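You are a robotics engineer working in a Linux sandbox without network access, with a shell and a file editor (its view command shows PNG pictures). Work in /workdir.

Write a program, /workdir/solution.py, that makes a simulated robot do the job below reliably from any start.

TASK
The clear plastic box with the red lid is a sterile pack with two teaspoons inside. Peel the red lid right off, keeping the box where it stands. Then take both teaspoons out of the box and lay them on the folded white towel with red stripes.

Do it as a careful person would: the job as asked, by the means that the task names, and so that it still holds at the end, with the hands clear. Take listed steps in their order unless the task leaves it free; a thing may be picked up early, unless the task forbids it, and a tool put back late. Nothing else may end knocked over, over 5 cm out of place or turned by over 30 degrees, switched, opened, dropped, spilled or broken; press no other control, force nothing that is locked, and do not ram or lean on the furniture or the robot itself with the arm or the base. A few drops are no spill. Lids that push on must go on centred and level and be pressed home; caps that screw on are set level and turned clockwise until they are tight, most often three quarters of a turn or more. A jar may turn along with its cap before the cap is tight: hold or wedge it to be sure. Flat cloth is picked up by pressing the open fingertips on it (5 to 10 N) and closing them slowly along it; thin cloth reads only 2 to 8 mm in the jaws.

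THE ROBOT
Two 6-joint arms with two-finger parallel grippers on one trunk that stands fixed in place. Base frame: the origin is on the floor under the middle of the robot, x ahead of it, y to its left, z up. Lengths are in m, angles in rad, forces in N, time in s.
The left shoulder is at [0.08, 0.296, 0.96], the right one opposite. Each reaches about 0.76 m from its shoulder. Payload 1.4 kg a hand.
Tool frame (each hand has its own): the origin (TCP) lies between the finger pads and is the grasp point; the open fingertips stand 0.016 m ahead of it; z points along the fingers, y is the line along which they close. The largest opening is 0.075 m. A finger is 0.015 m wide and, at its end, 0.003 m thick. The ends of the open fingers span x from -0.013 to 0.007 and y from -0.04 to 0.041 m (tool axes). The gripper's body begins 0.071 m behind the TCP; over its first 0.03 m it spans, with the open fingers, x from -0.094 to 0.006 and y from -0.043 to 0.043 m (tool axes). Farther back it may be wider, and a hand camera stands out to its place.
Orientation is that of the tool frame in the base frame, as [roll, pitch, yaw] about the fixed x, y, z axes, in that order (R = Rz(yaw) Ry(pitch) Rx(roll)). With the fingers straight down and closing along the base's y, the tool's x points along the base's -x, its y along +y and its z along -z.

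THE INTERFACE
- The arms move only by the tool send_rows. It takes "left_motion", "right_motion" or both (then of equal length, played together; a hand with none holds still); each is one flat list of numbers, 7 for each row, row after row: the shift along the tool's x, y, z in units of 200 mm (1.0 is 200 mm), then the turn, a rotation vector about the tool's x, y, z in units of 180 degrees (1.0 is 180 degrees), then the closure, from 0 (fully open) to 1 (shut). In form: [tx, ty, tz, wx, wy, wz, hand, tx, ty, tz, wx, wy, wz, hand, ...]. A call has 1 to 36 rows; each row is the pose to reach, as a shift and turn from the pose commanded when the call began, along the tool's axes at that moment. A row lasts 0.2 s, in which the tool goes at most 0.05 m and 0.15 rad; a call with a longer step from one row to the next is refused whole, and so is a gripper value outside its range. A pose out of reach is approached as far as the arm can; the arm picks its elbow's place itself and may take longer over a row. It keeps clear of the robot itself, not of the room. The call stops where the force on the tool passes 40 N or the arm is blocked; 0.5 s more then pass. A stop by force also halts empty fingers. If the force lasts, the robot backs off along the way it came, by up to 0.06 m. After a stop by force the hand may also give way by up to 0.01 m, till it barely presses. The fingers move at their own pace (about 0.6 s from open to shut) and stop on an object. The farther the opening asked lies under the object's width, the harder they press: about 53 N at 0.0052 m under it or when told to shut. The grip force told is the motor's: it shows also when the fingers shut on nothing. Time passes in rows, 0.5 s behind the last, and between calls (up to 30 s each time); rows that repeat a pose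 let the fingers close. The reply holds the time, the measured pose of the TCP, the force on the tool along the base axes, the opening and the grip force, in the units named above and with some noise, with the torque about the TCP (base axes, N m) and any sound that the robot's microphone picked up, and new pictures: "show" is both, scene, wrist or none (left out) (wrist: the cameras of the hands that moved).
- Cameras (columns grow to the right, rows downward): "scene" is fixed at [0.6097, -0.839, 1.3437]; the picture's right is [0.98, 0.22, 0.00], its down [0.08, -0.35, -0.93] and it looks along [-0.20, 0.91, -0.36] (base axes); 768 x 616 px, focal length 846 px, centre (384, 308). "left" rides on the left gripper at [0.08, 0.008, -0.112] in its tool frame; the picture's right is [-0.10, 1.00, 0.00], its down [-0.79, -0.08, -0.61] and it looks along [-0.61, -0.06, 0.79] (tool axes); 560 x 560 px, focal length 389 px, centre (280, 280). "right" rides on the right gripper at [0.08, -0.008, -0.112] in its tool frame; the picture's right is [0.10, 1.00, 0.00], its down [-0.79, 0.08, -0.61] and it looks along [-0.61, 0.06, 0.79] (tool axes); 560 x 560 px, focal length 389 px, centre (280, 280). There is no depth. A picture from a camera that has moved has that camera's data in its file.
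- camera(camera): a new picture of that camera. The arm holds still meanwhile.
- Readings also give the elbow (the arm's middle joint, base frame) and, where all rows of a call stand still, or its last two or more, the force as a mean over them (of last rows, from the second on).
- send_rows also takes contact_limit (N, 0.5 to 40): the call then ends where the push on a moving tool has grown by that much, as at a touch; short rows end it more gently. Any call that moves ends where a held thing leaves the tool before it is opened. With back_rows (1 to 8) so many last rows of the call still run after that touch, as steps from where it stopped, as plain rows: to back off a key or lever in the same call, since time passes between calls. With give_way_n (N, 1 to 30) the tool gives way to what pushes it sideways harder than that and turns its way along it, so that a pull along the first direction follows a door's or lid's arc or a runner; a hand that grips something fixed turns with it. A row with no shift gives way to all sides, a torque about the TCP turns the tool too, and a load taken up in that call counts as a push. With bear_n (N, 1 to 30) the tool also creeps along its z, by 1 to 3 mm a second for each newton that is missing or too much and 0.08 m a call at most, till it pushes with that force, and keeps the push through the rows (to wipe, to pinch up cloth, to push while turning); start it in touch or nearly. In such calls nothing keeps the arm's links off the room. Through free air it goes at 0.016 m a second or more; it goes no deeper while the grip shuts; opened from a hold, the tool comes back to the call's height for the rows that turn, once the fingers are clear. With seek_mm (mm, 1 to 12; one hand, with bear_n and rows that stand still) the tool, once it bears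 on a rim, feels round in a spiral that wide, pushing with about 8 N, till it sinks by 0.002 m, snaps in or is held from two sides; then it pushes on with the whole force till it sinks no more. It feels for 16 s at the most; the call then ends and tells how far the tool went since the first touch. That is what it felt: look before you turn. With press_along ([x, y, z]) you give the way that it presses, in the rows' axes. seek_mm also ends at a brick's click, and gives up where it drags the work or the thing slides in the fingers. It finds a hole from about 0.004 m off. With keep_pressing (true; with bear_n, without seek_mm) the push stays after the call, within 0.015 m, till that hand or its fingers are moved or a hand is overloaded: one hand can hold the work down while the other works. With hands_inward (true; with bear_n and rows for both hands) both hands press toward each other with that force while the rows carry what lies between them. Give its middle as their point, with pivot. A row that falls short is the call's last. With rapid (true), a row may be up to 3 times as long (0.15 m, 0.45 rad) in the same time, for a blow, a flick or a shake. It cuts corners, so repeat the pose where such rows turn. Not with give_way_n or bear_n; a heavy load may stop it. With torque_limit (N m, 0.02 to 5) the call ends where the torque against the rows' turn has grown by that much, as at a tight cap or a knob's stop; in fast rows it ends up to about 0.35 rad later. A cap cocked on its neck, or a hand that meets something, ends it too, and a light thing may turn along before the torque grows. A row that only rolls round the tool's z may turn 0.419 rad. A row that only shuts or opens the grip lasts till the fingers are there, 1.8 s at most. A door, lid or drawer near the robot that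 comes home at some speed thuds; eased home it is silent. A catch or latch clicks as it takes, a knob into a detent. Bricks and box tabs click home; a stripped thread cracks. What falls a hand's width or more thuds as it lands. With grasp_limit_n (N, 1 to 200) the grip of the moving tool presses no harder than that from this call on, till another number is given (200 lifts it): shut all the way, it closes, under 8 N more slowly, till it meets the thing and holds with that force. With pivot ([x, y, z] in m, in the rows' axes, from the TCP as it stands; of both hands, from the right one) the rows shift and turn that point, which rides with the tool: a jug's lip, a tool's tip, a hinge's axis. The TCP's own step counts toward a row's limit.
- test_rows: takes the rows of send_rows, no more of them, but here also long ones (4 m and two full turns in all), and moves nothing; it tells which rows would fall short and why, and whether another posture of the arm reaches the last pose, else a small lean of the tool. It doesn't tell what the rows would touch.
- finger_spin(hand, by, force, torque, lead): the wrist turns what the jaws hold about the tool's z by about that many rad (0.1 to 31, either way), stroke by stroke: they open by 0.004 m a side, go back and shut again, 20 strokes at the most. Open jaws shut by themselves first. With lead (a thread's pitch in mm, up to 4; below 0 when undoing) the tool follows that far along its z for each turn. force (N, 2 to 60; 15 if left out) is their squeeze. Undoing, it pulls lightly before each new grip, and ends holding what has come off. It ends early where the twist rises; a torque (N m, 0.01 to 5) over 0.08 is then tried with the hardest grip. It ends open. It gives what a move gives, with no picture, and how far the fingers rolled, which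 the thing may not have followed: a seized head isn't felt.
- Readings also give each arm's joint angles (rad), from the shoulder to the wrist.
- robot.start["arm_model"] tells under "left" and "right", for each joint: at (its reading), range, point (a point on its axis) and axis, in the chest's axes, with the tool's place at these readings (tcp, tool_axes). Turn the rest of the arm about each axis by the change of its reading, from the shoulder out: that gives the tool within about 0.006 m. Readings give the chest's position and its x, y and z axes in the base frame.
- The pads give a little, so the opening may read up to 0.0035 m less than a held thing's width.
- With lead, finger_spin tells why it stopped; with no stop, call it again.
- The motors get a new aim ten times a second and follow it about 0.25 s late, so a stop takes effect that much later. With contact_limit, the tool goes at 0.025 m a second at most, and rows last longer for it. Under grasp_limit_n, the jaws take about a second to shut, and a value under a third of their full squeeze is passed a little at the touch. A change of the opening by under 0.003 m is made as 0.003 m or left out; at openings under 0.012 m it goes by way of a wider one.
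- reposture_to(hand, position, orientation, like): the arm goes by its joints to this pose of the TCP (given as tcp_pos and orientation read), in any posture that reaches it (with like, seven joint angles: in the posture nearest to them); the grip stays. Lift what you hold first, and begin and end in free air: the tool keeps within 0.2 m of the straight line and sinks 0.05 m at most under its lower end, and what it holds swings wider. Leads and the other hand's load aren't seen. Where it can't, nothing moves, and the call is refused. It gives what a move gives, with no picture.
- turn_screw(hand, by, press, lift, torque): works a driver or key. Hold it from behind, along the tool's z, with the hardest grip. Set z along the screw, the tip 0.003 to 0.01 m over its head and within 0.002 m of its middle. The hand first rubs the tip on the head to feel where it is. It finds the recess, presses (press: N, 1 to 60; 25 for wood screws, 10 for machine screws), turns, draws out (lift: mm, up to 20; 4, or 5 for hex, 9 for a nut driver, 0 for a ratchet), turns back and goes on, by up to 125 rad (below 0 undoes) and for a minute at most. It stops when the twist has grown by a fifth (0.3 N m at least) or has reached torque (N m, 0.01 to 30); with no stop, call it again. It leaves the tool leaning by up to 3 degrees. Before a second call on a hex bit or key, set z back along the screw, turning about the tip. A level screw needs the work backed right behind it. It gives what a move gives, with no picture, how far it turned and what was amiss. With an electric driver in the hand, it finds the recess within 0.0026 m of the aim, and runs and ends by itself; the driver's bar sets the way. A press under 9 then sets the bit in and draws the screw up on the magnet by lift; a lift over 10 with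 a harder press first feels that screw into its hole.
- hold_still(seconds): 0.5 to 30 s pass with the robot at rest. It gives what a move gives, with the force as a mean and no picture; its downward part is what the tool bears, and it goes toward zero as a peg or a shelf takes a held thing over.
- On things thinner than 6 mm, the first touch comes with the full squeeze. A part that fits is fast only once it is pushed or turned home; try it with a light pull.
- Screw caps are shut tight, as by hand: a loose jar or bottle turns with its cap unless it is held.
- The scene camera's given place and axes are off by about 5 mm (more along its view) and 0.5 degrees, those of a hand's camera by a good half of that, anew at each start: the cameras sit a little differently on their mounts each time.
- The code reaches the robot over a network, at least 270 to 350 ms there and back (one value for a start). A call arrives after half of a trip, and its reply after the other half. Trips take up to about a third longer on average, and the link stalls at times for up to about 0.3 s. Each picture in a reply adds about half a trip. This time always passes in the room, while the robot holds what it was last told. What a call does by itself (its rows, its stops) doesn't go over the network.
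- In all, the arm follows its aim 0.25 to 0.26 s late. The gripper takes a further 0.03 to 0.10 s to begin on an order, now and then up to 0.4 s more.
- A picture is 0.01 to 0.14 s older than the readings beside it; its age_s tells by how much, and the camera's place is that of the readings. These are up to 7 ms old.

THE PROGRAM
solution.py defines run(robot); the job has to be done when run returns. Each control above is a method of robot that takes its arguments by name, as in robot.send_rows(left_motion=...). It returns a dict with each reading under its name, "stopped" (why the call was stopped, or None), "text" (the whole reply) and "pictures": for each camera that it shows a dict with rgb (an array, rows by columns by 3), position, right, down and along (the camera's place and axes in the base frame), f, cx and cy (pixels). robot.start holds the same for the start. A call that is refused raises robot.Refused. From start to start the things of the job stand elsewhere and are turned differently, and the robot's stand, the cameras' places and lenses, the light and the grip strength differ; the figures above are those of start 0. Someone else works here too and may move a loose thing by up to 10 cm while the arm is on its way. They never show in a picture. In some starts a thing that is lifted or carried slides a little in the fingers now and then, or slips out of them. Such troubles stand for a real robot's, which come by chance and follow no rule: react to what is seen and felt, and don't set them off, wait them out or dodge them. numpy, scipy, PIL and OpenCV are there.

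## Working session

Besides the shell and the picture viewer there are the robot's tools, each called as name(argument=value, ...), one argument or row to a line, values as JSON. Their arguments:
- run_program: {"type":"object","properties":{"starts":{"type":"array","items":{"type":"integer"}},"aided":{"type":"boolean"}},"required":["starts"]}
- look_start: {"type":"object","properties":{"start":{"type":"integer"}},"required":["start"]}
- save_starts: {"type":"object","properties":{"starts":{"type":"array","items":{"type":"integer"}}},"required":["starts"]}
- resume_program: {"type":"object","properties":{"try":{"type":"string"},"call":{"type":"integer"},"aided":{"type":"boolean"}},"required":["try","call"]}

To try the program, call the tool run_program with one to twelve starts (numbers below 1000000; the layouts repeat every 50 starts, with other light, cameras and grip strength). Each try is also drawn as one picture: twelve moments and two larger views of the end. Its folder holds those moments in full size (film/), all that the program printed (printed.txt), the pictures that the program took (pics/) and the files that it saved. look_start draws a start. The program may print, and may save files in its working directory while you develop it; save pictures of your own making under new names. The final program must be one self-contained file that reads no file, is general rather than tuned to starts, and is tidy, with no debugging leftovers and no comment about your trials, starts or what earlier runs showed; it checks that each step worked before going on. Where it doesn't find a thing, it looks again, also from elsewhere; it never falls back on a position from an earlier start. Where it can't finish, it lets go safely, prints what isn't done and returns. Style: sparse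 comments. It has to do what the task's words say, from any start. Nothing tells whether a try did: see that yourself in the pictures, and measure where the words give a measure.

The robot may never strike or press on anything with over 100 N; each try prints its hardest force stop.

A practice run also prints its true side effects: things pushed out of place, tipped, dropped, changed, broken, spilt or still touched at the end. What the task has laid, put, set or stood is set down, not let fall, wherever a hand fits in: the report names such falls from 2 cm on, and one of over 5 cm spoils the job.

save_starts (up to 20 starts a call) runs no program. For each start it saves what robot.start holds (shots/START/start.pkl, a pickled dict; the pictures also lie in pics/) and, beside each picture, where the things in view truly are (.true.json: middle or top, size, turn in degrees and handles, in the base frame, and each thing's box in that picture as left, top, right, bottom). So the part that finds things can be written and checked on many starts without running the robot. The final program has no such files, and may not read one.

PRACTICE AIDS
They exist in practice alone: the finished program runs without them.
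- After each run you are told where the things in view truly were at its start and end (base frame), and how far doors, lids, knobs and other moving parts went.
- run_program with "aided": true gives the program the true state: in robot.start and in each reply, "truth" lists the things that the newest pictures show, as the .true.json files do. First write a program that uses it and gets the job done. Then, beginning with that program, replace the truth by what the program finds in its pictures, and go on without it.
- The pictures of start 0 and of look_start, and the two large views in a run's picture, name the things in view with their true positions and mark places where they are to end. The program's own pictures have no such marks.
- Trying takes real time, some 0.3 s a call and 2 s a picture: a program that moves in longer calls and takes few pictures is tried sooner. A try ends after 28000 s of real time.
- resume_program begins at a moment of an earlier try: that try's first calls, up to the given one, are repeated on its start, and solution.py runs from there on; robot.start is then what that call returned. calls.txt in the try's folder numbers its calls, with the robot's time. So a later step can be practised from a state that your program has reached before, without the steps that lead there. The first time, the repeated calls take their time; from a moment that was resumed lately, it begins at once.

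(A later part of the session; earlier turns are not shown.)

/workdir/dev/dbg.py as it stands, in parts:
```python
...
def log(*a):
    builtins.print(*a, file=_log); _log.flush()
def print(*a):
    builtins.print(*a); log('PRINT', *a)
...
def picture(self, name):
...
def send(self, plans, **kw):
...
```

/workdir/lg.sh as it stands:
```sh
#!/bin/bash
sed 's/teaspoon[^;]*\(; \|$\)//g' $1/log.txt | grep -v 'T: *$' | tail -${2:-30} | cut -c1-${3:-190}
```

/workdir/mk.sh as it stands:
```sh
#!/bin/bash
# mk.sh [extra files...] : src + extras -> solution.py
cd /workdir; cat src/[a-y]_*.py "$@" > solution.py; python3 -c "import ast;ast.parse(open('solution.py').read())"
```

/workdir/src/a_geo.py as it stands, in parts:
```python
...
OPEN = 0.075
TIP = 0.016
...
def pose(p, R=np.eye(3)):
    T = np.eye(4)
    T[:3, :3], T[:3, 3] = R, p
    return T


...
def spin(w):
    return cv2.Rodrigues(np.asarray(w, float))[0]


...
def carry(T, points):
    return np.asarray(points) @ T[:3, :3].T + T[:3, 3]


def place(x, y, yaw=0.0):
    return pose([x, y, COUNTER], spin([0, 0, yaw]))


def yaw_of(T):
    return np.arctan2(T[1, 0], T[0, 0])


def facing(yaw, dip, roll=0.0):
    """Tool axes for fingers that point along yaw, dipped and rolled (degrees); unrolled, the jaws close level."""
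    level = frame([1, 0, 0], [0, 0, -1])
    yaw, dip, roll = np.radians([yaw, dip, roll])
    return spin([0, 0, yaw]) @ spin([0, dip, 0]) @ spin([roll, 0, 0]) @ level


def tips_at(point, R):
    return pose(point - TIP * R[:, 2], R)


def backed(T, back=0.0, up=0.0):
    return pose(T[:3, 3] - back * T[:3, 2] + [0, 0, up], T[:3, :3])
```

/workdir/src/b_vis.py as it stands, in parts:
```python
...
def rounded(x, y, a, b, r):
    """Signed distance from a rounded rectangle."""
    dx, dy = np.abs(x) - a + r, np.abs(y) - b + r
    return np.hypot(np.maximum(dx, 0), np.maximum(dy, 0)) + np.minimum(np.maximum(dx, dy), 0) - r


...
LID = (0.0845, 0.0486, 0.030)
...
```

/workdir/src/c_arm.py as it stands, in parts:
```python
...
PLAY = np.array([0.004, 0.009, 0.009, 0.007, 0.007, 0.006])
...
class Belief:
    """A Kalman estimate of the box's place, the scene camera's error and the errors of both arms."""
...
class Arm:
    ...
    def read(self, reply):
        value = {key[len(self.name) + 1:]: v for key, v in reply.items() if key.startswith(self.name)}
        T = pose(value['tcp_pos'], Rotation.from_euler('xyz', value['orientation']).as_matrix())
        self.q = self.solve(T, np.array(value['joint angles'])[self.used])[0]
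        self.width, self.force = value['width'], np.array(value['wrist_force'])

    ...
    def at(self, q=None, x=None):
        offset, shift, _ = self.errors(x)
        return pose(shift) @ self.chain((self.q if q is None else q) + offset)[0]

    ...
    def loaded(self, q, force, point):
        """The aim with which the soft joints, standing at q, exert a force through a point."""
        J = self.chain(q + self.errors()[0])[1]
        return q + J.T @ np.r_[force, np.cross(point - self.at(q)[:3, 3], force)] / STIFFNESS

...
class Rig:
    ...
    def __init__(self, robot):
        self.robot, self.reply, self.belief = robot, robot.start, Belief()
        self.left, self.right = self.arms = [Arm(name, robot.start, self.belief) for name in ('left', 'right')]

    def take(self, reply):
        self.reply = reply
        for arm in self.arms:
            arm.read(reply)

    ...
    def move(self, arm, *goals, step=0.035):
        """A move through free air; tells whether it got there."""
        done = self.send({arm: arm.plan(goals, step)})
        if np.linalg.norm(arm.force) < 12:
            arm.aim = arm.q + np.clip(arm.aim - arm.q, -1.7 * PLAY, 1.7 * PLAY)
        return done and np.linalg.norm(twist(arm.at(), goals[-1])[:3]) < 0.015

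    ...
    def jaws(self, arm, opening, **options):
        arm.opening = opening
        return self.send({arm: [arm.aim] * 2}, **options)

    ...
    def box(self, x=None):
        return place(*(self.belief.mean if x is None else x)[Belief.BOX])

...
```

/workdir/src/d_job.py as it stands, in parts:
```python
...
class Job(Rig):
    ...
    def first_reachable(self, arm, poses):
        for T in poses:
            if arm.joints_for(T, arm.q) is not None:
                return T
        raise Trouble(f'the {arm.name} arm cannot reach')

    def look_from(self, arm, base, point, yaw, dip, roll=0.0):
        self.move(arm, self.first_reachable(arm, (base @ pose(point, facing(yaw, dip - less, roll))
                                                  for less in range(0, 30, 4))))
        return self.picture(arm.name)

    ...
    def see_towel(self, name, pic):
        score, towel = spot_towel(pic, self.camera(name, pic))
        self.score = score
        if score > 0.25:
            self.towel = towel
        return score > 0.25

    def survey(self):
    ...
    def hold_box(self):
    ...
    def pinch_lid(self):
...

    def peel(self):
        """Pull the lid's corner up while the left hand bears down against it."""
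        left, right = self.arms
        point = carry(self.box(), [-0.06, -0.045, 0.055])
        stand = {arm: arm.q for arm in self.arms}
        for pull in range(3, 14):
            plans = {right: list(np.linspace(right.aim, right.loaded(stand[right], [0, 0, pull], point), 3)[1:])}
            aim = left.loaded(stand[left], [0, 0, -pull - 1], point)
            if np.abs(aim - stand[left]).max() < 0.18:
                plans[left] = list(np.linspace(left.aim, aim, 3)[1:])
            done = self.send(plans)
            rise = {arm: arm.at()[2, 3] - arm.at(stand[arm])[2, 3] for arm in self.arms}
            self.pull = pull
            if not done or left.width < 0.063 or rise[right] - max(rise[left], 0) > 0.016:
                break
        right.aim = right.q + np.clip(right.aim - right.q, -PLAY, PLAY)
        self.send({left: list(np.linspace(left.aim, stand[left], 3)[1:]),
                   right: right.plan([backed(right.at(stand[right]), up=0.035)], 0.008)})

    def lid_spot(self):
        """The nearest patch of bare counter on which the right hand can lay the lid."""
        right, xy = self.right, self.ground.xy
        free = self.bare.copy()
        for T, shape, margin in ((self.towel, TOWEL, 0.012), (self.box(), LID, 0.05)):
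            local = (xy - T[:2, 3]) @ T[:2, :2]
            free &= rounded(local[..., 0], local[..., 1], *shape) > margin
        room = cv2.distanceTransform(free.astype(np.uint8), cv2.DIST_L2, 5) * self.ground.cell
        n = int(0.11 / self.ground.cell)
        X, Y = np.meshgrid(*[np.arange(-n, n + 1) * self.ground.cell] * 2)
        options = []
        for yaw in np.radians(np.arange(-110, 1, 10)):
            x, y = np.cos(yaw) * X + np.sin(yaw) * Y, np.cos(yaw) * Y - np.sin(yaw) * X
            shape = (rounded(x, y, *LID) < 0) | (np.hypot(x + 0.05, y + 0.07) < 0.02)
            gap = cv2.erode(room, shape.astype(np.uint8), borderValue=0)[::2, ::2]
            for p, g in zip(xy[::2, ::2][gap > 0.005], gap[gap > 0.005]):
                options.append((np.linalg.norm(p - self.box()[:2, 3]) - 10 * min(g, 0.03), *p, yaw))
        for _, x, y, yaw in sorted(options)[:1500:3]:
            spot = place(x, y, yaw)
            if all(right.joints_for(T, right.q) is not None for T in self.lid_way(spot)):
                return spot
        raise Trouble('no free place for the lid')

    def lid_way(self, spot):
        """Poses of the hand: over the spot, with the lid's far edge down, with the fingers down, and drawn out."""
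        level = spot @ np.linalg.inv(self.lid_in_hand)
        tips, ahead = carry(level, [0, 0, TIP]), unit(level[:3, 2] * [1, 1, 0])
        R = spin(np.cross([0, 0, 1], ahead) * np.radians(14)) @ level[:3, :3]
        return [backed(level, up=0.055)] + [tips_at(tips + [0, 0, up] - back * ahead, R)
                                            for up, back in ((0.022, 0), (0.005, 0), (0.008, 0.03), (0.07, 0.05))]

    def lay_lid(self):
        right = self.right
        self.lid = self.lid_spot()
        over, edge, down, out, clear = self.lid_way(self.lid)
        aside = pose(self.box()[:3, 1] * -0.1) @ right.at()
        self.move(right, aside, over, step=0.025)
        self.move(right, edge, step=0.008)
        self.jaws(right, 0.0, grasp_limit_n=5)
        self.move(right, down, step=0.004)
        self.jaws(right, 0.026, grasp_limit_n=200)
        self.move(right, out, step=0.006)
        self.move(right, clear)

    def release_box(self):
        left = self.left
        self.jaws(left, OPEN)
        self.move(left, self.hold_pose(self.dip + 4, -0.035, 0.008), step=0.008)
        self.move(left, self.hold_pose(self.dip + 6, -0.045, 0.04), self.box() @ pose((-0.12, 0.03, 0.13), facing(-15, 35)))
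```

```bash
cd /workdir && for r in 3 9; do ./lg.sh runs/023_start$r 200 200 | sed -n '/pinch_lid\/jaws/,$p' | cut -c1-260; done
```

```text
#29 [40.6] pinch_lid/jaws R tip=[-44.2 -42.7  59.2] dip=15 lead=[ 1.6  1.8 -5.7] F=[-5.1 -3.6  1.1] w=16.6 g=59 
#30 [41.8] run/pop R tip=[-43.4 -43.8  60.7] dip=15 lead=[-0.4  3.  20. ] F=[ 4.1  2.3 -3.6] w=16.6 g=58 
#30 [41.8] run/pop L tip=[-46.2   4.7   7.2] dip=4 lead=[-13.4   5.8 -38.8] F=[-2.2  0.6  7.1] w=68.0 g=54 
#31 [43.0] run/pop R tip=[-44.  -43.   60.9] dip=15 lead=[ 0.   2.7 26.9] F=[-0.1  0.  -4.8] w=16.6 g=59 
#31 [43.0] run/pop L tip=[-46.5   4.2   6.9] dip=4 lead=[-17.2   8.  -48.1] F=[-2.1  0.9  4.9] w=68.0 g=54 
#32 [44.2] run/pop R tip=[-43.5 -42.6  64.5] dip=14 lead=[-0.6  2.8 30.6] F=[-2.  -1.8 -3.8] w=16.6 g=58 
#32 [44.2] run/pop L tip=[-46.5   4.6   6.3] dip=4 lead=[-21.6   9.5 -57.1] F=[-1.6  0.9  4.7] w=68.0 g=52 
      heard: pop
      T: box [0.552, 0.131, 0.93] y0 t0; lid [0.552, 0.131, 0.963] y-1 t0
{'stopped': None, 'time': 44.2, 'chest position': [-0.0, 0.0001, 0.9601], 'chest axes': [[1.0, 0.0, 0.0001], [0.0, 1.0, 0.0], [-0.0001, 0.0, 1.0]], 'heard': 'pop'}
time: 44.2
left_tcp_pos: [0.4965, 0.1425, 0.8999]
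left_orientation: [2.792, 1.463, 2.407]
left_wrist_force: [-1.6, 0.9, 4.7]
left_moment: [-0.33, -0.07, -0.09]
left_width: 0.068
left_grasp_force: 52.5
left_joint angles: [0.332, 0.431, 0.0, 2.546, -1.304, 1.52, -0.042]
left_elbow: [0.1829, 0.258, 1.2001]
right_tcp_pos: [0.5016, 0.0654, 0.9731]
right_orientation: [1.799, 0.002, 2.998]
right_wrist_force: [-2.0, -1.8, -3.8]
right_moment: [-0.11, 0.02, 0.0]
right_width: 0.0166
right_grasp_force: 57.6
right_joint angles: [0.407, 0.785, 0.0, 1.459, -0.255, 0.59, 1.215]
right_elbow: [0.2499, -0.2179, 1.1469]
left joints allow a turn about the tool's z of: [1.92, -2.094]
right joints allow a turn about the tool's z of: [0.698, -3.316]
chest position: [-0.0, 0.0001, 0.9601]
chest axes: [[1.0, 0.0, 0.0001], [0.0, 1.0, 0.0], [-0.0001, 0.0, 1.0]]
heard: pop
#33 [45.4] run/free L tip=[-46.3   4.3   7.2] dip=4 lead=[-13.3   6.2 -38.8] F=[-1.1  0.   1.2] w=67.7 g=53 
#33 [45.4] run/free R tip=[-43.3 -42.8  64.7] dip=14 lead=[-0.1  1.7  9.3] F=[-0.1  0.6 -4.3] w=16.6 g=58 
      T: towel [0.472, -0.194, 0.908] y-26 t0
#34 [46.5] free/move R tip=[-43.  -44.4  63.4] dip=10 lead=[-1.8 -0.6 -6.8] F=[ 1.5 -0.2 -1.3] w=16.6 g=58 
      T: box [0.552, 0.131, 0.93] y-1 t0; lid [0.552, 0.13, 0.964] y-1 t3
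#36 [48.1] free/move R tip=[-43.4 -44.2  63.8] dip=5 lead=[-1.8 -0.8 -7.1] F=[ 0.3  0.2 -1.3] w=16.2 g=58 
      T: lid [0.552, 0.13, 0.968] y0 t8
#38 [49.8] free/move R tip=[-41.8 -46.1  64.2] dip=5 lead=[-1.9 -2.9  2.5] F=[ 4.   3.  -4.4] w=16.2 g=58 
      T: lid [0.552, 0.13, 0.968] y0 t9
#40 [51.7] free/move R tip=[-45.8 -50.9  85.3] dip=3 lead=[  0.1  -2.4 -12.7] F=[ 2.5  1.3 -1.3] w=16.2 g=58 
      T: box [0.552, 0.13, 0.93] y-1 t0; lid [0.547, 0.126, 0.994] y0 t10
      T: lid [0.547, 0.126, 0.994] y1 t10
#42 [53.5] free/move R tip=[-45.7 -52.5  91.9] dip=4 lead=[ 4.1 -1.8 -5.6] F=[ 0.4  0.7 -2.6] w=16.2 g=57 
      T: towel [0.472, -0.194, 0.908] y-26 t0; lid [0.546, 0.125, 0.998] y1 t9
      T: lid [0.547, 0.125, 0.998] y1 t9
#44 [55.4] free/move R tip=[-45.4 -53.3 104.8] dip=9 lead=[ 2.6 -0.8 -3.9] F=[-0.7  0.1 -2.6] w=16.2 g=58 
      T: lid [0.548, 0.123, 1.007] y0 t4
      T: lid [0.548, 0.123, 1.007] y0 t3
#46 [57.0] run/free L tip=[-46.    3.9   8.3] dip=3 lead=[0.  0.7 0. ] F=[ 1.2  0.5 -3.4] w=67.3 g=50 
#30 [42.5] pinch_lid/jaws R tip=[-43.8 -41.6  59.4] dip=15 lead=[-3.6 -1.1 -2.9] F=[1.1 0.8 0.5] w=16.8 g=55 
#31 [43.7] run/pop R tip=[-43.3 -41.8  60.6] dip=15 lead=[ 0.5  2.8 22.2] F=[-8.2 -5.5 -3.8] w=16.8 g=55 
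#31 [43.7] run/pop L tip=[-46.6   4.9   4.6] dip=5 lead=[-13.    3.9 -32.2] F=[-1.4  3.2  7.3] w=69.6 g=50 
      T: lid [0.501, 0.181, 0.96] y0 t0
#32 [44.9] run/pop R tip=[-43.5 -41.2  61.2] dip=15 lead=[ 0.8  2.9 29.3] F=[-7.3 -5.  -4.8] w=16.8 g=55 
#32 [44.9] run/pop L tip=[-46.5   5.9   4.4] dip=5 lead=[-17.    4.  -40.2] F=[ 1.6 -0.4  3.7] w=69.3 g=49 
      T: box [0.501, 0.181, 0.931] y0 t0; towel [0.462, -0.094, 0.908] y136 t0
#33 [46.1] run/pop R tip=[-43.  -40.3  65.9] dip=14 lead=[ 0.3  2.7 32.6] F=[-0.1 -1.1 -4.7] w=16.5 g=55 
#33 [46.1] run/pop L tip=[-46.4   6.6   3.9] dip=5 lead=[-21.3   4.6 -47.7] F=[-0.1 -1.2  5.9] w=68.7 g=47 
      heard: pop
      T: box [0.502, 0.181, 0.931] y1 t1; lid [0.502, 0.182, 0.964] y0 t0
{'stopped': None, 'time': 46.1, 'chest position': [0.0, -0.0, 0.9602], 'chest axes': [[1.0, 0.0, 0.0], [0.0, 1.0, 0.0], [0.0, 0.0, 1.0]], 'heard': 'pop'}
time: 46.1
left_tcp_pos: [0.4358, 0.1919, 0.9108]
left_orientation: [3.098, 1.501, 2.691]
left_wrist_force: [-0.1, -1.2, 5.9]
left_moment: [-0.27, 0.04, 0.0]
left_width: 0.0687
left_grasp_force: 46.7
left_joint angles: [0.192, 0.265, 0.0, 2.847, -1.468, 1.356, -0.017]
left_elbow: [0.1469, 0.2829, 1.2151]
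right_tcp_pos: [0.4511, 0.1197, 0.9728]
right_orientation: [1.793, 0.05, 3.009]
right_wrist_force: [-0.1, -1.1, -4.7]
right_moment: [-0.07, -0.06, 0.03]
right_width: 0.0165
right_grasp_force: 55.2
right_joint angles: [0.552, 0.714, 0.0, 1.607, -0.414, 0.724, 1.262]
right_elbow: [0.2241, -0.1989, 1.159]
left joints allow a turn about the tool's z of: [1.047, -1.396]
right joints allow a turn about the tool's z of: [0.698, -3.316]
chest position: [0.0, -0.0, 0.9602]
chest axes: [[1.0, 0.0, 0.0], [0.0, 1.0, 0.0], [0.0, 0.0, 1.0]]
heard: pop
#34 [47.3] run/free L tip=[-46.6   6.5   5. ] dip=5 lead=[-13.    2.3 -32.6] F=[-0.2 -0.9  0.1] w=68.7 g=46 
#34 [47.3] run/free R tip=[-42.9 -40.4  66. ] dip=14 lead=[0.3 1.3 9.7] F=[ 0.9 -1.  -5. ] w=16.5 g=55 
#35 [49.3] free/move R tip=[-42.5 -42.3  65.2] dip=10 lead=[-1.9 -1.7 -8.2] F=[ 0.   0.3 -0.9] w=16.5 g=55 
      T: box [0.502, 0.181, 0.932] y0 t1; lid [0.502, 0.181, 0.966] y0 t4
      T: box [0.502, 0.181, 0.931] y0 t1
#37 [50.9] free/move R tip=[-42.6 -41.7  65.6] dip=5 lead=[-2.  -2.3 -8.6] F=[-2.6 -1.5 -0.5] w=16.5 g=56 
      T: lid [0.503, 0.18, 0.971] y0 t9
      T: box [0.502, 0.181, 0.931] y1 t1; towel [0.462, -0.094, 0.908] y136 t0
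#39 [52.8] free/move R tip=[-41.1 -44.4  66.4] dip=4 lead=[-3.5 -3.7  0.7] F=[ 3.7  3.1 -3.2] w=16.5 g=55 
      T: lid [0.502, 0.18, 0.971] y0 t9
#41 [54.7] free/move R tip=[-43.4 -48.5  88.4] dip=3 lead=[ -1.7  -3.7 -15.9] F=[ 3.   2.3 -1.9] w=16.5 g=55 
      T: box [0.502, 0.18, 0.931] y0 t1; lid [0.499, 0.175, 0.996] y0 t10
      T: lid [0.499, 0.175, 0.996] y1 t10
#43 [56.5] free/move R tip=[-46.1 -50.8  94.5] dip=3 lead=[  0.8  -3.4 -12.1] F=[ 3.9  3.6 -2.1] w=16.5 g=55 
      T: lid [0.495, 0.174, 1.001] y1 t9
#45 [58.4] free/move R tip=[-44.8 -54.  101.5] dip=9 lead=[ 4.2 -0.6 -0.4] F=[-0.1  1.  -2.4] w=16.2 g=55 
      T: lid [0.497, 0.171, 1.003] y1 t3
#47 [60.1] run/free L tip=[-47.1   4.9   6.5] dip=5 lead=[ 0.7 -0.1 -0.2] F=[1.9 1.4 0.4] w=67.6 g=51 
```

```bash
cd /workdir && python3 - <<'E'
s=open('src/d_job.py').read()
a=s.index("    def peel(self):"); b=s.index("    def lid_spot(self):")
s=s[:a]+'''    def peel(self):
        """Pull the lid's corner up while the left hand bears down against it."""
        left, right = self.arms
        point = carry(self.box(), [-0.06, -0.045, 0.055])
        hold, pinch = left.q, right.q
        for pull in range(3, 12):
            if self.popped:
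                break
            plans = {right: list(np.linspace(right.aim, right.loaded(pinch, [0, 0, pull], point), 3)[1:])}
            aim = left.loaded(hold, [0, 0, -pull - 1], point)
            if np.abs(aim - hold).max() < 0.18:
                plans[left] = list(np.linspace(left.aim, aim, 3)[1:])
            self.pull = pull
            if not self.send(plans):
                break
        right.aim = right.q + np.clip(right.aim - right.q, -PLAY, PLAY)
        self.send({left: list(np.linspace(left.aim, left.loaded(hold, [0, 0, -4], point), 3)[1:]), right: [right.aim]})
        # The lower fingertip lies under the box's rim: the lid's far side goes up first, then the lid slides out.
        tips, R, axes = carry(right.at(pinch), [0, 0, TIP]), right.at(pinch)[:3, :3], self.box()[:3, :3]
        way = [tips_at(tips + axes @ [0, -out, up], spin(axes[:, 0] * np.radians(tilt)) @ R)
               for tilt, out, up in ((5, 0, 0.004), (10, 0, 0.004), (11, 0.012, 0.005), (11, 0.014, 0.016), (0, 0.016, 0.035))]
        self.move(right, *way[:3], step=0.003)
        self.move(right, *way[3:], step=0.005)
        self.send({left: list(np.linspace(left.aim, hold, 3)[1:])})

'''+s[b:]
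s=s.replace("shape = (rounded(x, y, *LID) < 0) | (np.hypot(x + 0.05, y + 0.07) < 0.02)","shape = (rounded(x, y, *LID) < 0) | (rounded(x + 0.028, y + 0.075, 0.04, 0.035, 0.01) < 0)")
s=s.replace("n = int(0.11 / self.ground.cell)","n = int(0.135 / self.ground.cell)")
s=s.replace("((0.022, 0), (0.005, 0), (0.008, 0.03), (0.07, 0.05))","((0.022, 0), (0.005, 0), (0.009, 0.016), (0.07, 0.035))")
s=s.replace("aside = pose(self.box()[:3, 1] * -0.1) @ right.at()","aside = pose(self.box()[:3, 1] * -0.085) @ right.at()")
open('src/d_job.py','w').write(s)
s=open('src/c_arm.py').read()
s=s.replace("""        self.reply = reply
        for arm""","""        self.reply = reply
        self.popped |= 'pop' in str(reply.get('heard'))
        for arm""").replace("self.robot, self.reply, self.belief = robot, robot.start, Belief()","self.robot, self.reply, self.belief, self.popped = robot, robot.start, Belief(), False")
open('src/c_arm.py','w').write(s)
E
cat > dev/x5.py <<'E'


def first_half(job):
    left, right = job.arms
    job.survey()
    log('towel', job.towel[:2, 3] * 1000, np.degrees(yaw_of(job.towel)), job.score)
    job.hold_box()
    w = left.width
    job.pinch_lid()
    job.peel()
    builtins.print('dip', job.dip, 'width', w, left.width, 'pull', job.pull)
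    job.picture('right')
    job.lay_lid()
    right.opening = OPEN
    job.move(right, backed(right.at(), up=0.05), pose((0.33, -0.38, 1.07), facing(30, 60)))
    job.picture('right')
    job.release_box()

def steepest(job, base, point, dip, lean=0.0):
    return job.first_reachable(job.left, (base @ tips_at(point, spin([np.radians(lean), 0, 0]) @ facing(0, d)) for d in range(dip, 10, -2)))

def spoon(job, y):
    left, right = job.arms
    B = job.box(); lean = 7 * np.sign(y)
    left.opening = OPEN
    job.look_from(left, B, (-0.06, 0, 0.15), 0, 62)
    left.opening = 0.018
    x = 0.012
    job.move(left, steepest(job, B, (x, y, 0.08), 53, lean))
    job.picture('left')
    job.move(left, steepest(job, B, (x, y, 0.035), 53, lean), step=0.012)
    job.picture('left')
    job.move(left, steepest(job, B, (x, y, 0.006), 53, lean), step=0.006)
    job.picture('left')
    job.jaws(left, 0.0, grasp_limit_n=20)
    builtins.print('w', left.width)
    job.move(left, steepest(job, B, (x, y, 0.03), 53, lean), step=0.006)
    job.move(left, steepest(job, B, (x, y, 0.085), 53, lean), step=0.015)
    job.picture('left')
    d = job.towel[:2, 3] - [0.06, 0.3]; yaw = np.arctan2(d[1], d[0])
    S = place(*job.towel[:2, 3], yaw); side = np.sign(y) * 0.02
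    job.move(left, steepest(job, S, (x - 0.05, side, 0.09), 53))
    job.see_towel('left', job.picture('left'))
    log('towel', job.towel[:2, 3] * 1000, np.degrees(yaw_of(job.towel)), job.score)
    S = place(*job.towel[:2, 3], yaw)
    job.move(left, steepest(job, S, (x, side, 0.05), 53), step=0.015)
    job.move(left, steepest(job, S, (x, side, 0.018), 53), step=0.005)
    job.jaws(left, 0.018, grasp_limit_n=200)
    job.move(left, steepest(job, S, (x - 0.01, side, 0.05), 53), step=0.01)
    job.move(left, steepest(job, S, (x - 0.06, 0, 0.12), 60))
    job.picture('left')
    job.picture('right')
    job.picture('scene')

def run(robot):
    job = Job(robot); left, right = job.arms
    first_half(job)
    spoon(job, -0.012)
    spoon(job, 0.012)
E
./mk.sh dev/x5.py dev/dbg.py
```

```text
(no output)
```

run_program(
  starts=[3,9],
  aided=true,
)

```text
start 3: the program ran to its end; ended at 139 s after 93 calls; force stops 0; side effects: none; picture: runs/024_start3/film.png
truly, at the start (base frame, m): food box middle [0.55, 0.13, 0.93], turned 0.0 degrees; teaspoon middle [0.55, 0.142, 0.912], turned 1.0 degrees; folded tea towel middle [0.472, -0.194, 0.908], turned -26.0 degrees; teaspoon middle [0.55, 0.118, 0.911], turned 1.0 degrees; lid middle [0.55, 0.13, 0.959], turned 0.0 degrees; teaspoon middle [0.562, 0.375, 0.719], turned 0.0 degrees; cutlery drawer middle [0.623, 0.406, 0.726], slid to 0.0 (shut 0.0, open 0.42); turner middle [0.67, 0.233, 0.718], turned 0.0 degrees; cutlery tray middle [0.64, 0.49, 0.733], turned -90.0 degrees; wooden spoon middle [0.67, 0.295, 0.716], turned 0.0 degrees; mug middle [0.72, 0.315, 0.947], turned -150.0 degrees; crockery cupboard door middle [0.427, -0.182, 0.475], turned to 0.0 degrees (shut 0.0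, open 100.0)
truly, at the end (base frame, m): food box middle [0.552, 0.131, 0.93], turned 0.0 degrees; teaspoon middle [0.485, -0.174, 0.924], turned -50.0 degrees; folded tea towel middle [0.473, -0.195, 0.908], turned -26.0 degrees; teaspoon middle [0.461, -0.21, 0.924], turned -51.0 degrees; lid middle [0.655, -0.082, 0.918], turned -99.0 degrees; dish cloth middle [0.835, -0.035, 0.906], its own corners [[0.742, -0.178, 0.903], [0.748, -0.178, 0.909], [0.78, 0.122, 0.909], [0.777, 0.121, 0.903]], 52% lying open
truly, parts that move: cutlery drawer slides from 0 (shut) to 420 (open) mm: 0 at the start, 0 to 0 on the way, 0 at the end; crockery cupboard door turns from 0 (shut) to 100 (open) degrees: 0 at the start, 0 to 0 on the way, 0 at the end; kettle switch turns from 0 (shut) to 14 (open) degrees: 0 at the start, 0 to 0 on the way, 0 at the end
dip 4 width 0.0673 0.0666 pull 5
w 0.005
w 0.005

start 9: the program ran to its end; ended at 142 s after 94 calls; force stops 0; side effects: none; picture: runs/024_start9/film.png
truly, at the start (base frame, m): food box middle [0.5, 0.18, 0.93], turned 0.0 degrees; teaspoon middle [0.5, 0.192, 0.912], turned 1.0 degrees; folded tea towel middle [0.462, -0.094, 0.908], turned 136.0 degrees; teaspoon middle [0.5, 0.168, 0.911], turned 1.0 degrees; lid middle [0.5, 0.18, 0.959], turned 0.0 degrees; cutlery drawer middle [0.573, 0.456, 0.726], slid to 0.0 (shut 0.0, open 0.42); mug middle [0.67, 0.365, 0.947], turned -150.0 degrees; mug middle [0.68, 0.24, 0.947], turned 160.0 degrees
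truly, at the end (base frame, m): food box middle [0.5, 0.179, 0.93], turned 2.0 degrees; teaspoon middle [0.477, -0.08, 0.924], turned -43.0 degrees; folded tea towel middle [0.467, -0.099, 0.908], turned 136.0 degrees; teaspoon middle [0.447, -0.116, 0.924], turned -43.0 degrees; lid middle [0.544, -0.328, 0.918], turned -97.0 degrees; dish cloth middle [0.785, 0.015, 0.906], its own corners [[0.692, -0.128, 0.903], [0.698, -0.128, 0.909], [0.73, 0.172, 0.909], [0.727, 0.171, 0.903]], 52% lying open; mug middle [0.68, 0.24, 0.947], turned 160.0 degrees; tea towel middle [0.785, -0.293, 0.903], its own corners [[0.616, -0.182, 0.901], [0.618, -0.187, 0.903], [0.625, -0.186, 0.904], [0.629, -0.186, 0.906]], 26% lying open
truly, parts that move: cutlery drawer slides from 0 (shut) to 420 (open) mm: 0 at the start, 0 to 0 on the way, 0 at the end
dip 5 width 0.0699 0.0681 pull 5
w 0.0049
w 0.0049
```

View /workdir/runs/024_start9/film.png

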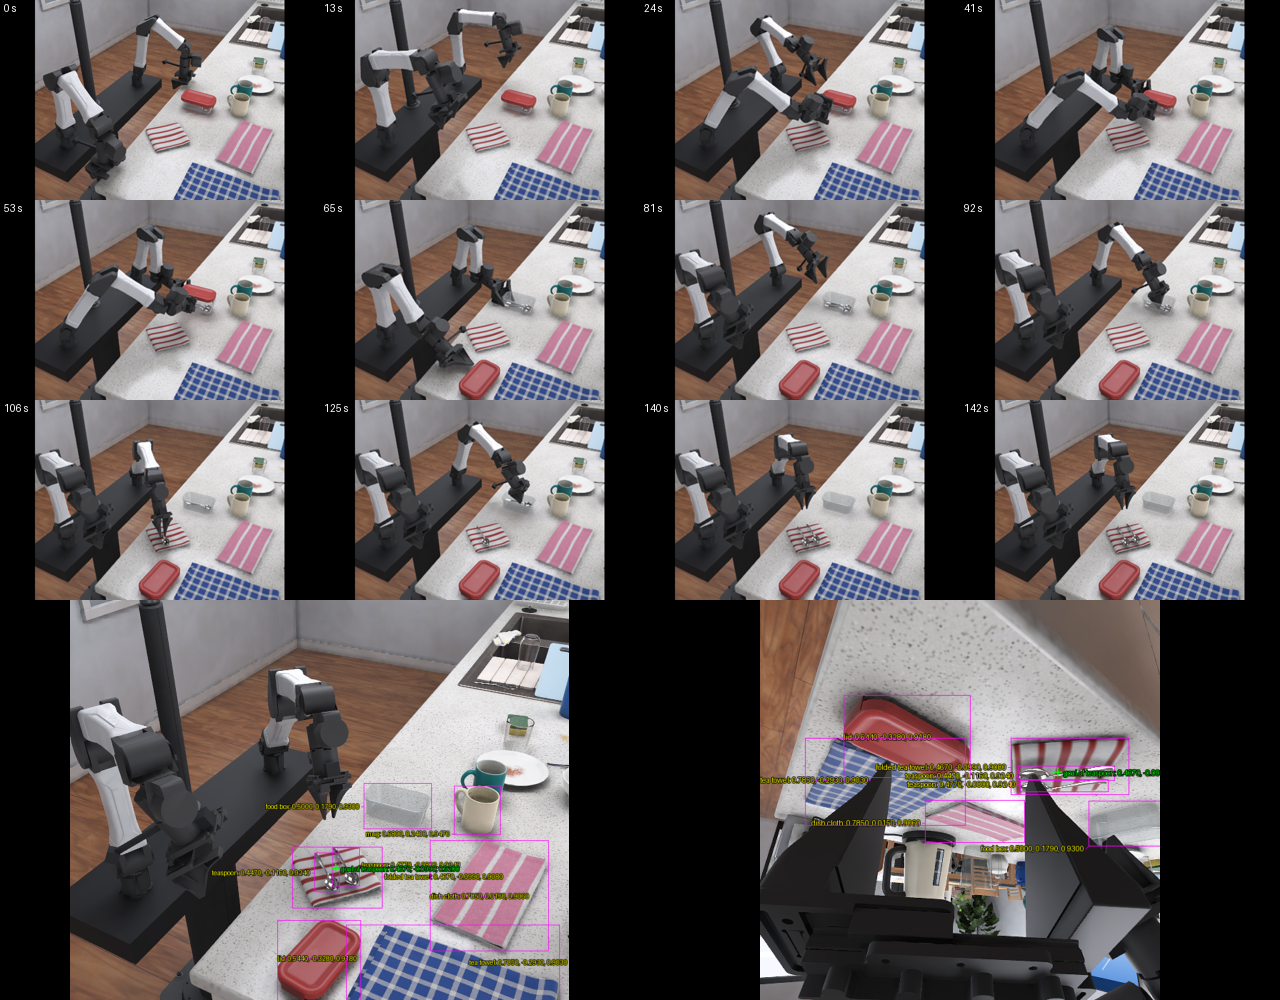

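```bash
cd /workdir && sed -n '/run\/peel\|first_half\/peel/,$p' runs/024_start9/log.txt | tail -n +8 | cut -c1-210
```

```text
      heard: pop
      T: box [0.502, 0.181, 0.931] y1 t1; teaspoon [0.502, 0.193, 0.912] y1 t19; teaspoon [0.502, 0.168, 0.912] y1 t11; lid [0.502, 0.181, 0.964] y0 t0
#34 [47.5] first_half/peel L tip=[-46.    5.9   4.7] dip=5 lead=[-13.3   2.5 -32.1] F=[ 0.5 -0.1  6.7] w=69.0 g=46 
#34 [47.5] first_half/peel R tip=[-43.1 -41.7  65.9] dip=14 lead=[-0.   1.5  9.7] F=[-1.2 -1.4 -5.1] w=16.5 g=54 
      T: towel [0.462, -0.094, 0.908] y136 t0
#35 [50.1] peel/move R tip=[-43.4 -50.8  82.9] dip=1 lead=[ -2.1  -6.  -14.9] F=[ 2.9  2.2 -2. ] w=16.2 g=55 
      T: box [0.502, 0.18, 0.931] y0 t1; teaspoon [0.502, 0.192, 0.912] y1 t19; teaspoon [0.502, 0.167, 0.912] y1 t11; lid [0.499, 0.174, 0.992] y1 t12
#36 [52.6] peel/move R tip=[-45.9 -57.3 100.9] dip=13 lead=[ 1.5  0.9 -0. ] F=[-0.3  0.  -2. ] w=16.2 g=55 
      T: box [0.503, 0.18, 0.931] y0 t1; lid [0.499, 0.166, 1.0] y1 t0
#37 [53.8] first_half/peel L tip=[-46.1   4.5   6.3] dip=5 lead=[ 0.  -0.1  0.2] F=[ 0.2  0.6 -0.6] w=68.1 g=52 
      T: teaspoon [0.503, 0.167, 0.912] y1 t11
#39 [59.1] lay_lid/move R tip=[ -11.4 -457.5   63.2] dip=15 lead=[-1.6 -1.3 -5. ] F=[-0.3  0.3  1.4] w=16.2 g=55 
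      T: box [0.503, 0.179, 0.931] y0 t1; teaspoon [0.503, 0.192, 0.912] y1 t19; lid [0.537, -0.32, 0.962] y-89 t3
#40 [61.0] lay_lid/move R tip=[  -7.  -457.2   40.6] dip=26 lead=[ -2.5   0.8 -10.9] F=[-1.2  0.4 -1.5] w=16.2 g=55 
      T: lid [0.539, -0.321, 0.929] y-90 t14
#41 [62.2] lay_lid/jaws R tip=[  -6.7 -457.4   40.6] dip=27 lead=[ 1.2  1.1 -3.1] F=[-0.5  0.2 -0.8] w=17.1 g=6 
      T: lid [0.54, -0.321, 0.929] y-90 t14
#42 [64.9] lay_lid/move R tip=[ -14.4 -456.8   10.5] dip=30 lead=[0. 0. 0.] F=[-1.4  0.3  2.8] w=0.0 g=30 stopped in row 8 (right hand): the held thing left the tool; the commanded pose is now the
      T: towel [0.462, -0.094, 0.908] y136 t0; lid [0.545, -0.328, 0.92] y-97 t0
#43 [66.3] lay_lid/jaws R tip=[ -13.2 -457.1   13. ] dip=29 lead=[-1.1  0.3 -2.3] F=[-0.1 -0.1  0.8] w=26.1 g=0 
      T: lid [0.544, -0.328, 0.918] y-97 t0
#44 [67.9] lay_lid/move R tip=[ -28.  -451.7   15.7] dip=29 lead=[-2.4 -1.1 -0.1] F=[ 3.1 -1.1 -0.6] w=26.1 g=0 
#45 [69.3] lay_lid/move R tip=[ -44.5 -449.1   80. ] dip=28 lead=[-0.3 -0.4  4.3] F=[ 0.7 -0.8 -2.2] w=26.1 g=0 
#46 [74.7] first_half/move R tip=[-162.6 -556.8  157.2] dip=60 lead=[ 1.1 -0.1 -1.5] F=[-3.8  2.1 -5.1] w=74.8 g=0 
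      T: teaspoon [0.503, 0.167, 0.912] y1 t12
#48 [76.6] release_box/jaws L tip=[-46.    4.6   6.4] dip=5 lead=[-0.1 -0.1 -0.2] F=[-0.4  0.2  0.2] w=75.1 g=0 
      T: box [0.503, 0.179, 0.93] y0 t0; teaspoon [0.503, 0.192, 0.911] y1 t21; teaspoon [0.503, 0.167, 0.911] y1 t14
#49 [78.6] release_box/move L tip=[-81.8  18.3  15. ] dip=9 lead=[-2.4  1.5 -3.7] F=[ 2.  -2.9 -2.2] w=75.1 g=0 
#50 [80.7] release_box/move L tip=[-107.3   26.2  120.7] dip=35 lead=[ 0.7 -0.1 -0.1] F=[-2.1  0.9 -2.5] w=75.1 g=0 
#51 [82.7] look_from/move L tip=[-52.4   0.8 134.8] dip=62 lead=[ 0.5 -1.6  0.1] F=[-6.9  2.7 -5.6] w=75.1 g=0 
#53 [84.8] spoon/move L tip=[ 10.9 -12.5  82.3] dip=53 lead=[ 1.   0.9 -8.8] F=[0.2 0.6 2.2] w=17.7 g=0 
#55 [87.1] spoon/move L tip=[ 12.9 -11.1  35.5] dip=52 lead=[-1.   2.  -6.8] F=[ 0.  -1.1  1.8] w=17.7 g=0 
#57 [89.5] spoon/move L tip=[ 12.9 -14.7   9.7] dip=52 lead=[ -3.1   0.3 -10. ] F=[0.3 0.7 3.5] w=17.7 g=0 
      T: box [0.503, 0.178, 0.93] y1 t0; teaspoon [0.503, 0.191, 0.911] y1 t19; teaspoon [0.503, 0.166, 0.911] y2 t16
#59 [92.3] spoon/jaws L tip=[ 13.8 -15.1   8.6] dip=52 lead=[-3.9  0.7 -8.9] F=[-1.9  1.   1.9] w=4.9 g=23 
      T: box [0.503, 0.177, 0.93] y2 t0; teaspoon [0.503, 0.19, 0.912] y3 t26; teaspoon [0.504, 0.166, 0.911] y2 t10
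#60 [94.1] spoon/move L tip=[ 12.5 -10.3  28.7] dip=53 lead=[1.3 0.7 7.7] F=[-0.7 -0.5 -2.6] w=4.9 g=23 
      T: box [0.502, 0.177, 0.93] y2 t0; teaspoon [0.502, 0.19, 0.911] y2 t18; towel [0.462, -0.094, 0.908] y136 t0; teaspoon [0.502, 0.169, 0.931] y2 t11
#61 [95.9] spoon/move L tip=[ 10.8 -13.2  83.3] dip=53 lead=[ 0.3 -1.8  8.1] F=[ 4.9 -0.8  0.5] w=4.9 g=23 
      T: teaspoon [0.501, 0.168, 0.985] y2 t10; lid [0.544, -0.328, 0.918] y-97 t0
#63 [99.0] spoon/move L tip=[ -90.  -263.6   89.4] dip=53 lead=[ 2.  -2.3 -1.3] F=[-6.2  7.2 -4.2] w=4.9 g=23 
      T: teaspoon [0.404, -0.075, 0.99] y-43 t18
towel [454. -92.] -42.0 0.5466768741607666
#65 [101.6] spoon/move L tip=[ -49.  -297.7   51.8] dip=52 lead=[-0.4  3.  -3.7] F=[-5.9  5.3 -2.2] w=4.9 g=22 
      T: teaspoon [0.442, -0.111, 0.951] y-43 t18
#66 [104.0] spoon/move L tip=[ -47.2 -300.3   24.6] dip=51 lead=[-3.1  5.8 -4.1] F=[ 5.3 -6.8  3.8] w=4.9 g=23 
      T: towel [0.464, -0.097, 0.908] y136 t0; teaspoon [0.444, -0.113, 0.924] y-43 t18
#67 [106.4] spoon/jaws L tip=[ -48.1 -301.1   24.4] dip=51 lead=[-1.8  6.1 -2.8] F=[ 0.3 -0.4  0.5] w=17.7 g=0 
      T: towel [0.464, -0.096, 0.908] y136 t0
#68 [108.2] spoon/move L tip=[ -54.4 -289.1   51.4] dip=53 lead=[-0.9  3.4  5.9] F=[-1.6  1.7 -1.9] w=17.7 g=0 
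#69 [110.0] spoon/move L tip=[ -77.3 -241.   120.3] dip=60 lead=[-0.7  3.2 -2.3] F=[-1.4 -0.5 -0.1] w=17.7 g=0 
#73 [114.0] look_from/move L tip=[-53.2   2.4 135.3] dip=62 lead=[-2.2  1.3  0.7] F=[ 3.2 -1.5  1.2] w=75.1 g=0 
#75 [116.0] spoon/move L tip=[11.4 12.4 80.9] dip=52 lead=[ 1.2  2.7 -6.9] F=[-1.2  0.1  0.2] w=18.3 g=0 
#77 [118.2] spoon/move L tip=[12.8 11.  34.4] dip=52 lead=[-1.6  1.8 -5.5] F=[ 2.9 -1.4  3. ] w=18.3 g=0 
#79 [120.7] spoon/move L tip=[14.7 10.7  9.3] dip=52 lead=[-3.8  2.6 -9.6] F=[ 2.3 -2.2  3.3] w=18.0 g=0 
      T: box [0.503, 0.178, 0.93] y2 t0
#81 [123.1] spoon/jaws L tip=[16.  10.   8.9] dip=52 lead=[-2.9  2.5 -6.7] F=[ 0.2 -0.3  3.1] w=4.9 g=20 
      T: box [0.503, 0.179, 0.93] y2 t0; teaspoon [0.503, 0.188, 0.911] y2 t19
#82 [125.0] spoon/move L tip=[11.3 10.4 28.5] dip=53 lead=[1.4 1.2 8. ] F=[-1.1  0.2 -2.4] w=4.9 g=20 
      T: box [0.5, 0.179, 0.93] y2 t0; teaspoon [0.499, 0.19, 0.93] y2 t20
#83 [126.8] spoon/move L tip=[11.1 13.5 80.5] dip=53 lead=[ 1.3  1.4 11. ] F=[ 2.8 -2.  -1.8] w=4.9 g=21 
      T: teaspoon [0.498, 0.191, 0.982] y2 t20
#85 [129.9] spoon/move L tip=[ -58.9 -232.5   90.3] dip=53 lead=[-0.8 -1.4 -2.2] F=[-7.5  8.1 -5.1] w=4.9 g=20 
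      T: teaspoon [0.433, -0.042, 0.991] y-43 t13
      T: lid [0.544, -0.328, 0.918] y-97 t0
towel [460. -90.] -42.0 0.5361320972442627
#87 [132.6] spoon/move L tip=[ -17.6 -266.5   47.9] dip=53 lead=[ 1.9  2.8 -0.4] F=[-1.1  0.7  0.4] w=4.9 g=21 
      T: teaspoon [0.472, -0.078, 0.948] y-44 t13
#88 [135.0] spoon/move L tip=[ -12.5 -267.8   24.5] dip=52 lead=[-1.6  6.  -4. ] F=[ 6.6 -5.5  4.4] w=4.9 g=21 
      T: teaspoon [0.477, -0.079, 0.924] y-43 t13; towel [0.468, -0.099, 0.908] y136 t0; teaspoon [0.448, -0.116, 0.924] y-43 t18
#89 [137.3] spoon/jaws L tip=[ -13.4 -269.    24.6] dip=52 lead=[1.5 5.1 0.9] F=[-0.5  0.3 -0.4] w=17.7 g=0 
      T: teaspoon [0.477, -0.08, 0.924] y-43 t18
#90 [138.9] spoon/move L tip=[ -26.2 -257.    39.5] dip=54 lead=[ 3.2  0.4 17.5] F=[ 0.7 -1.1 -1.2] w=17.7 g=0 
      T: towel [0.467, -0.099, 0.908] y136 t0; teaspoon [0.447, -0.116, 0.924] y-43 t18
#91 [140.5] spoon/move L tip=[ -73.6 -237.7  121.3] dip=60 lead=[-0.3  0.3 -3.4] F=[-6.5  6.8 -6. ] w=17.7 g=0 
```

```bash
cd /workdir && sed -i 's/(x, y, 0.006)/(x, y, 0.008)/; s/(x, side, 0.018)/(x, side, 0.022)/; s/builtins.print(.w., left.width)/log("w", left.width)/' dev/x5.py && ./mk.sh dev/x5.py dev/dbg.py
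```

```text
(no output)
```

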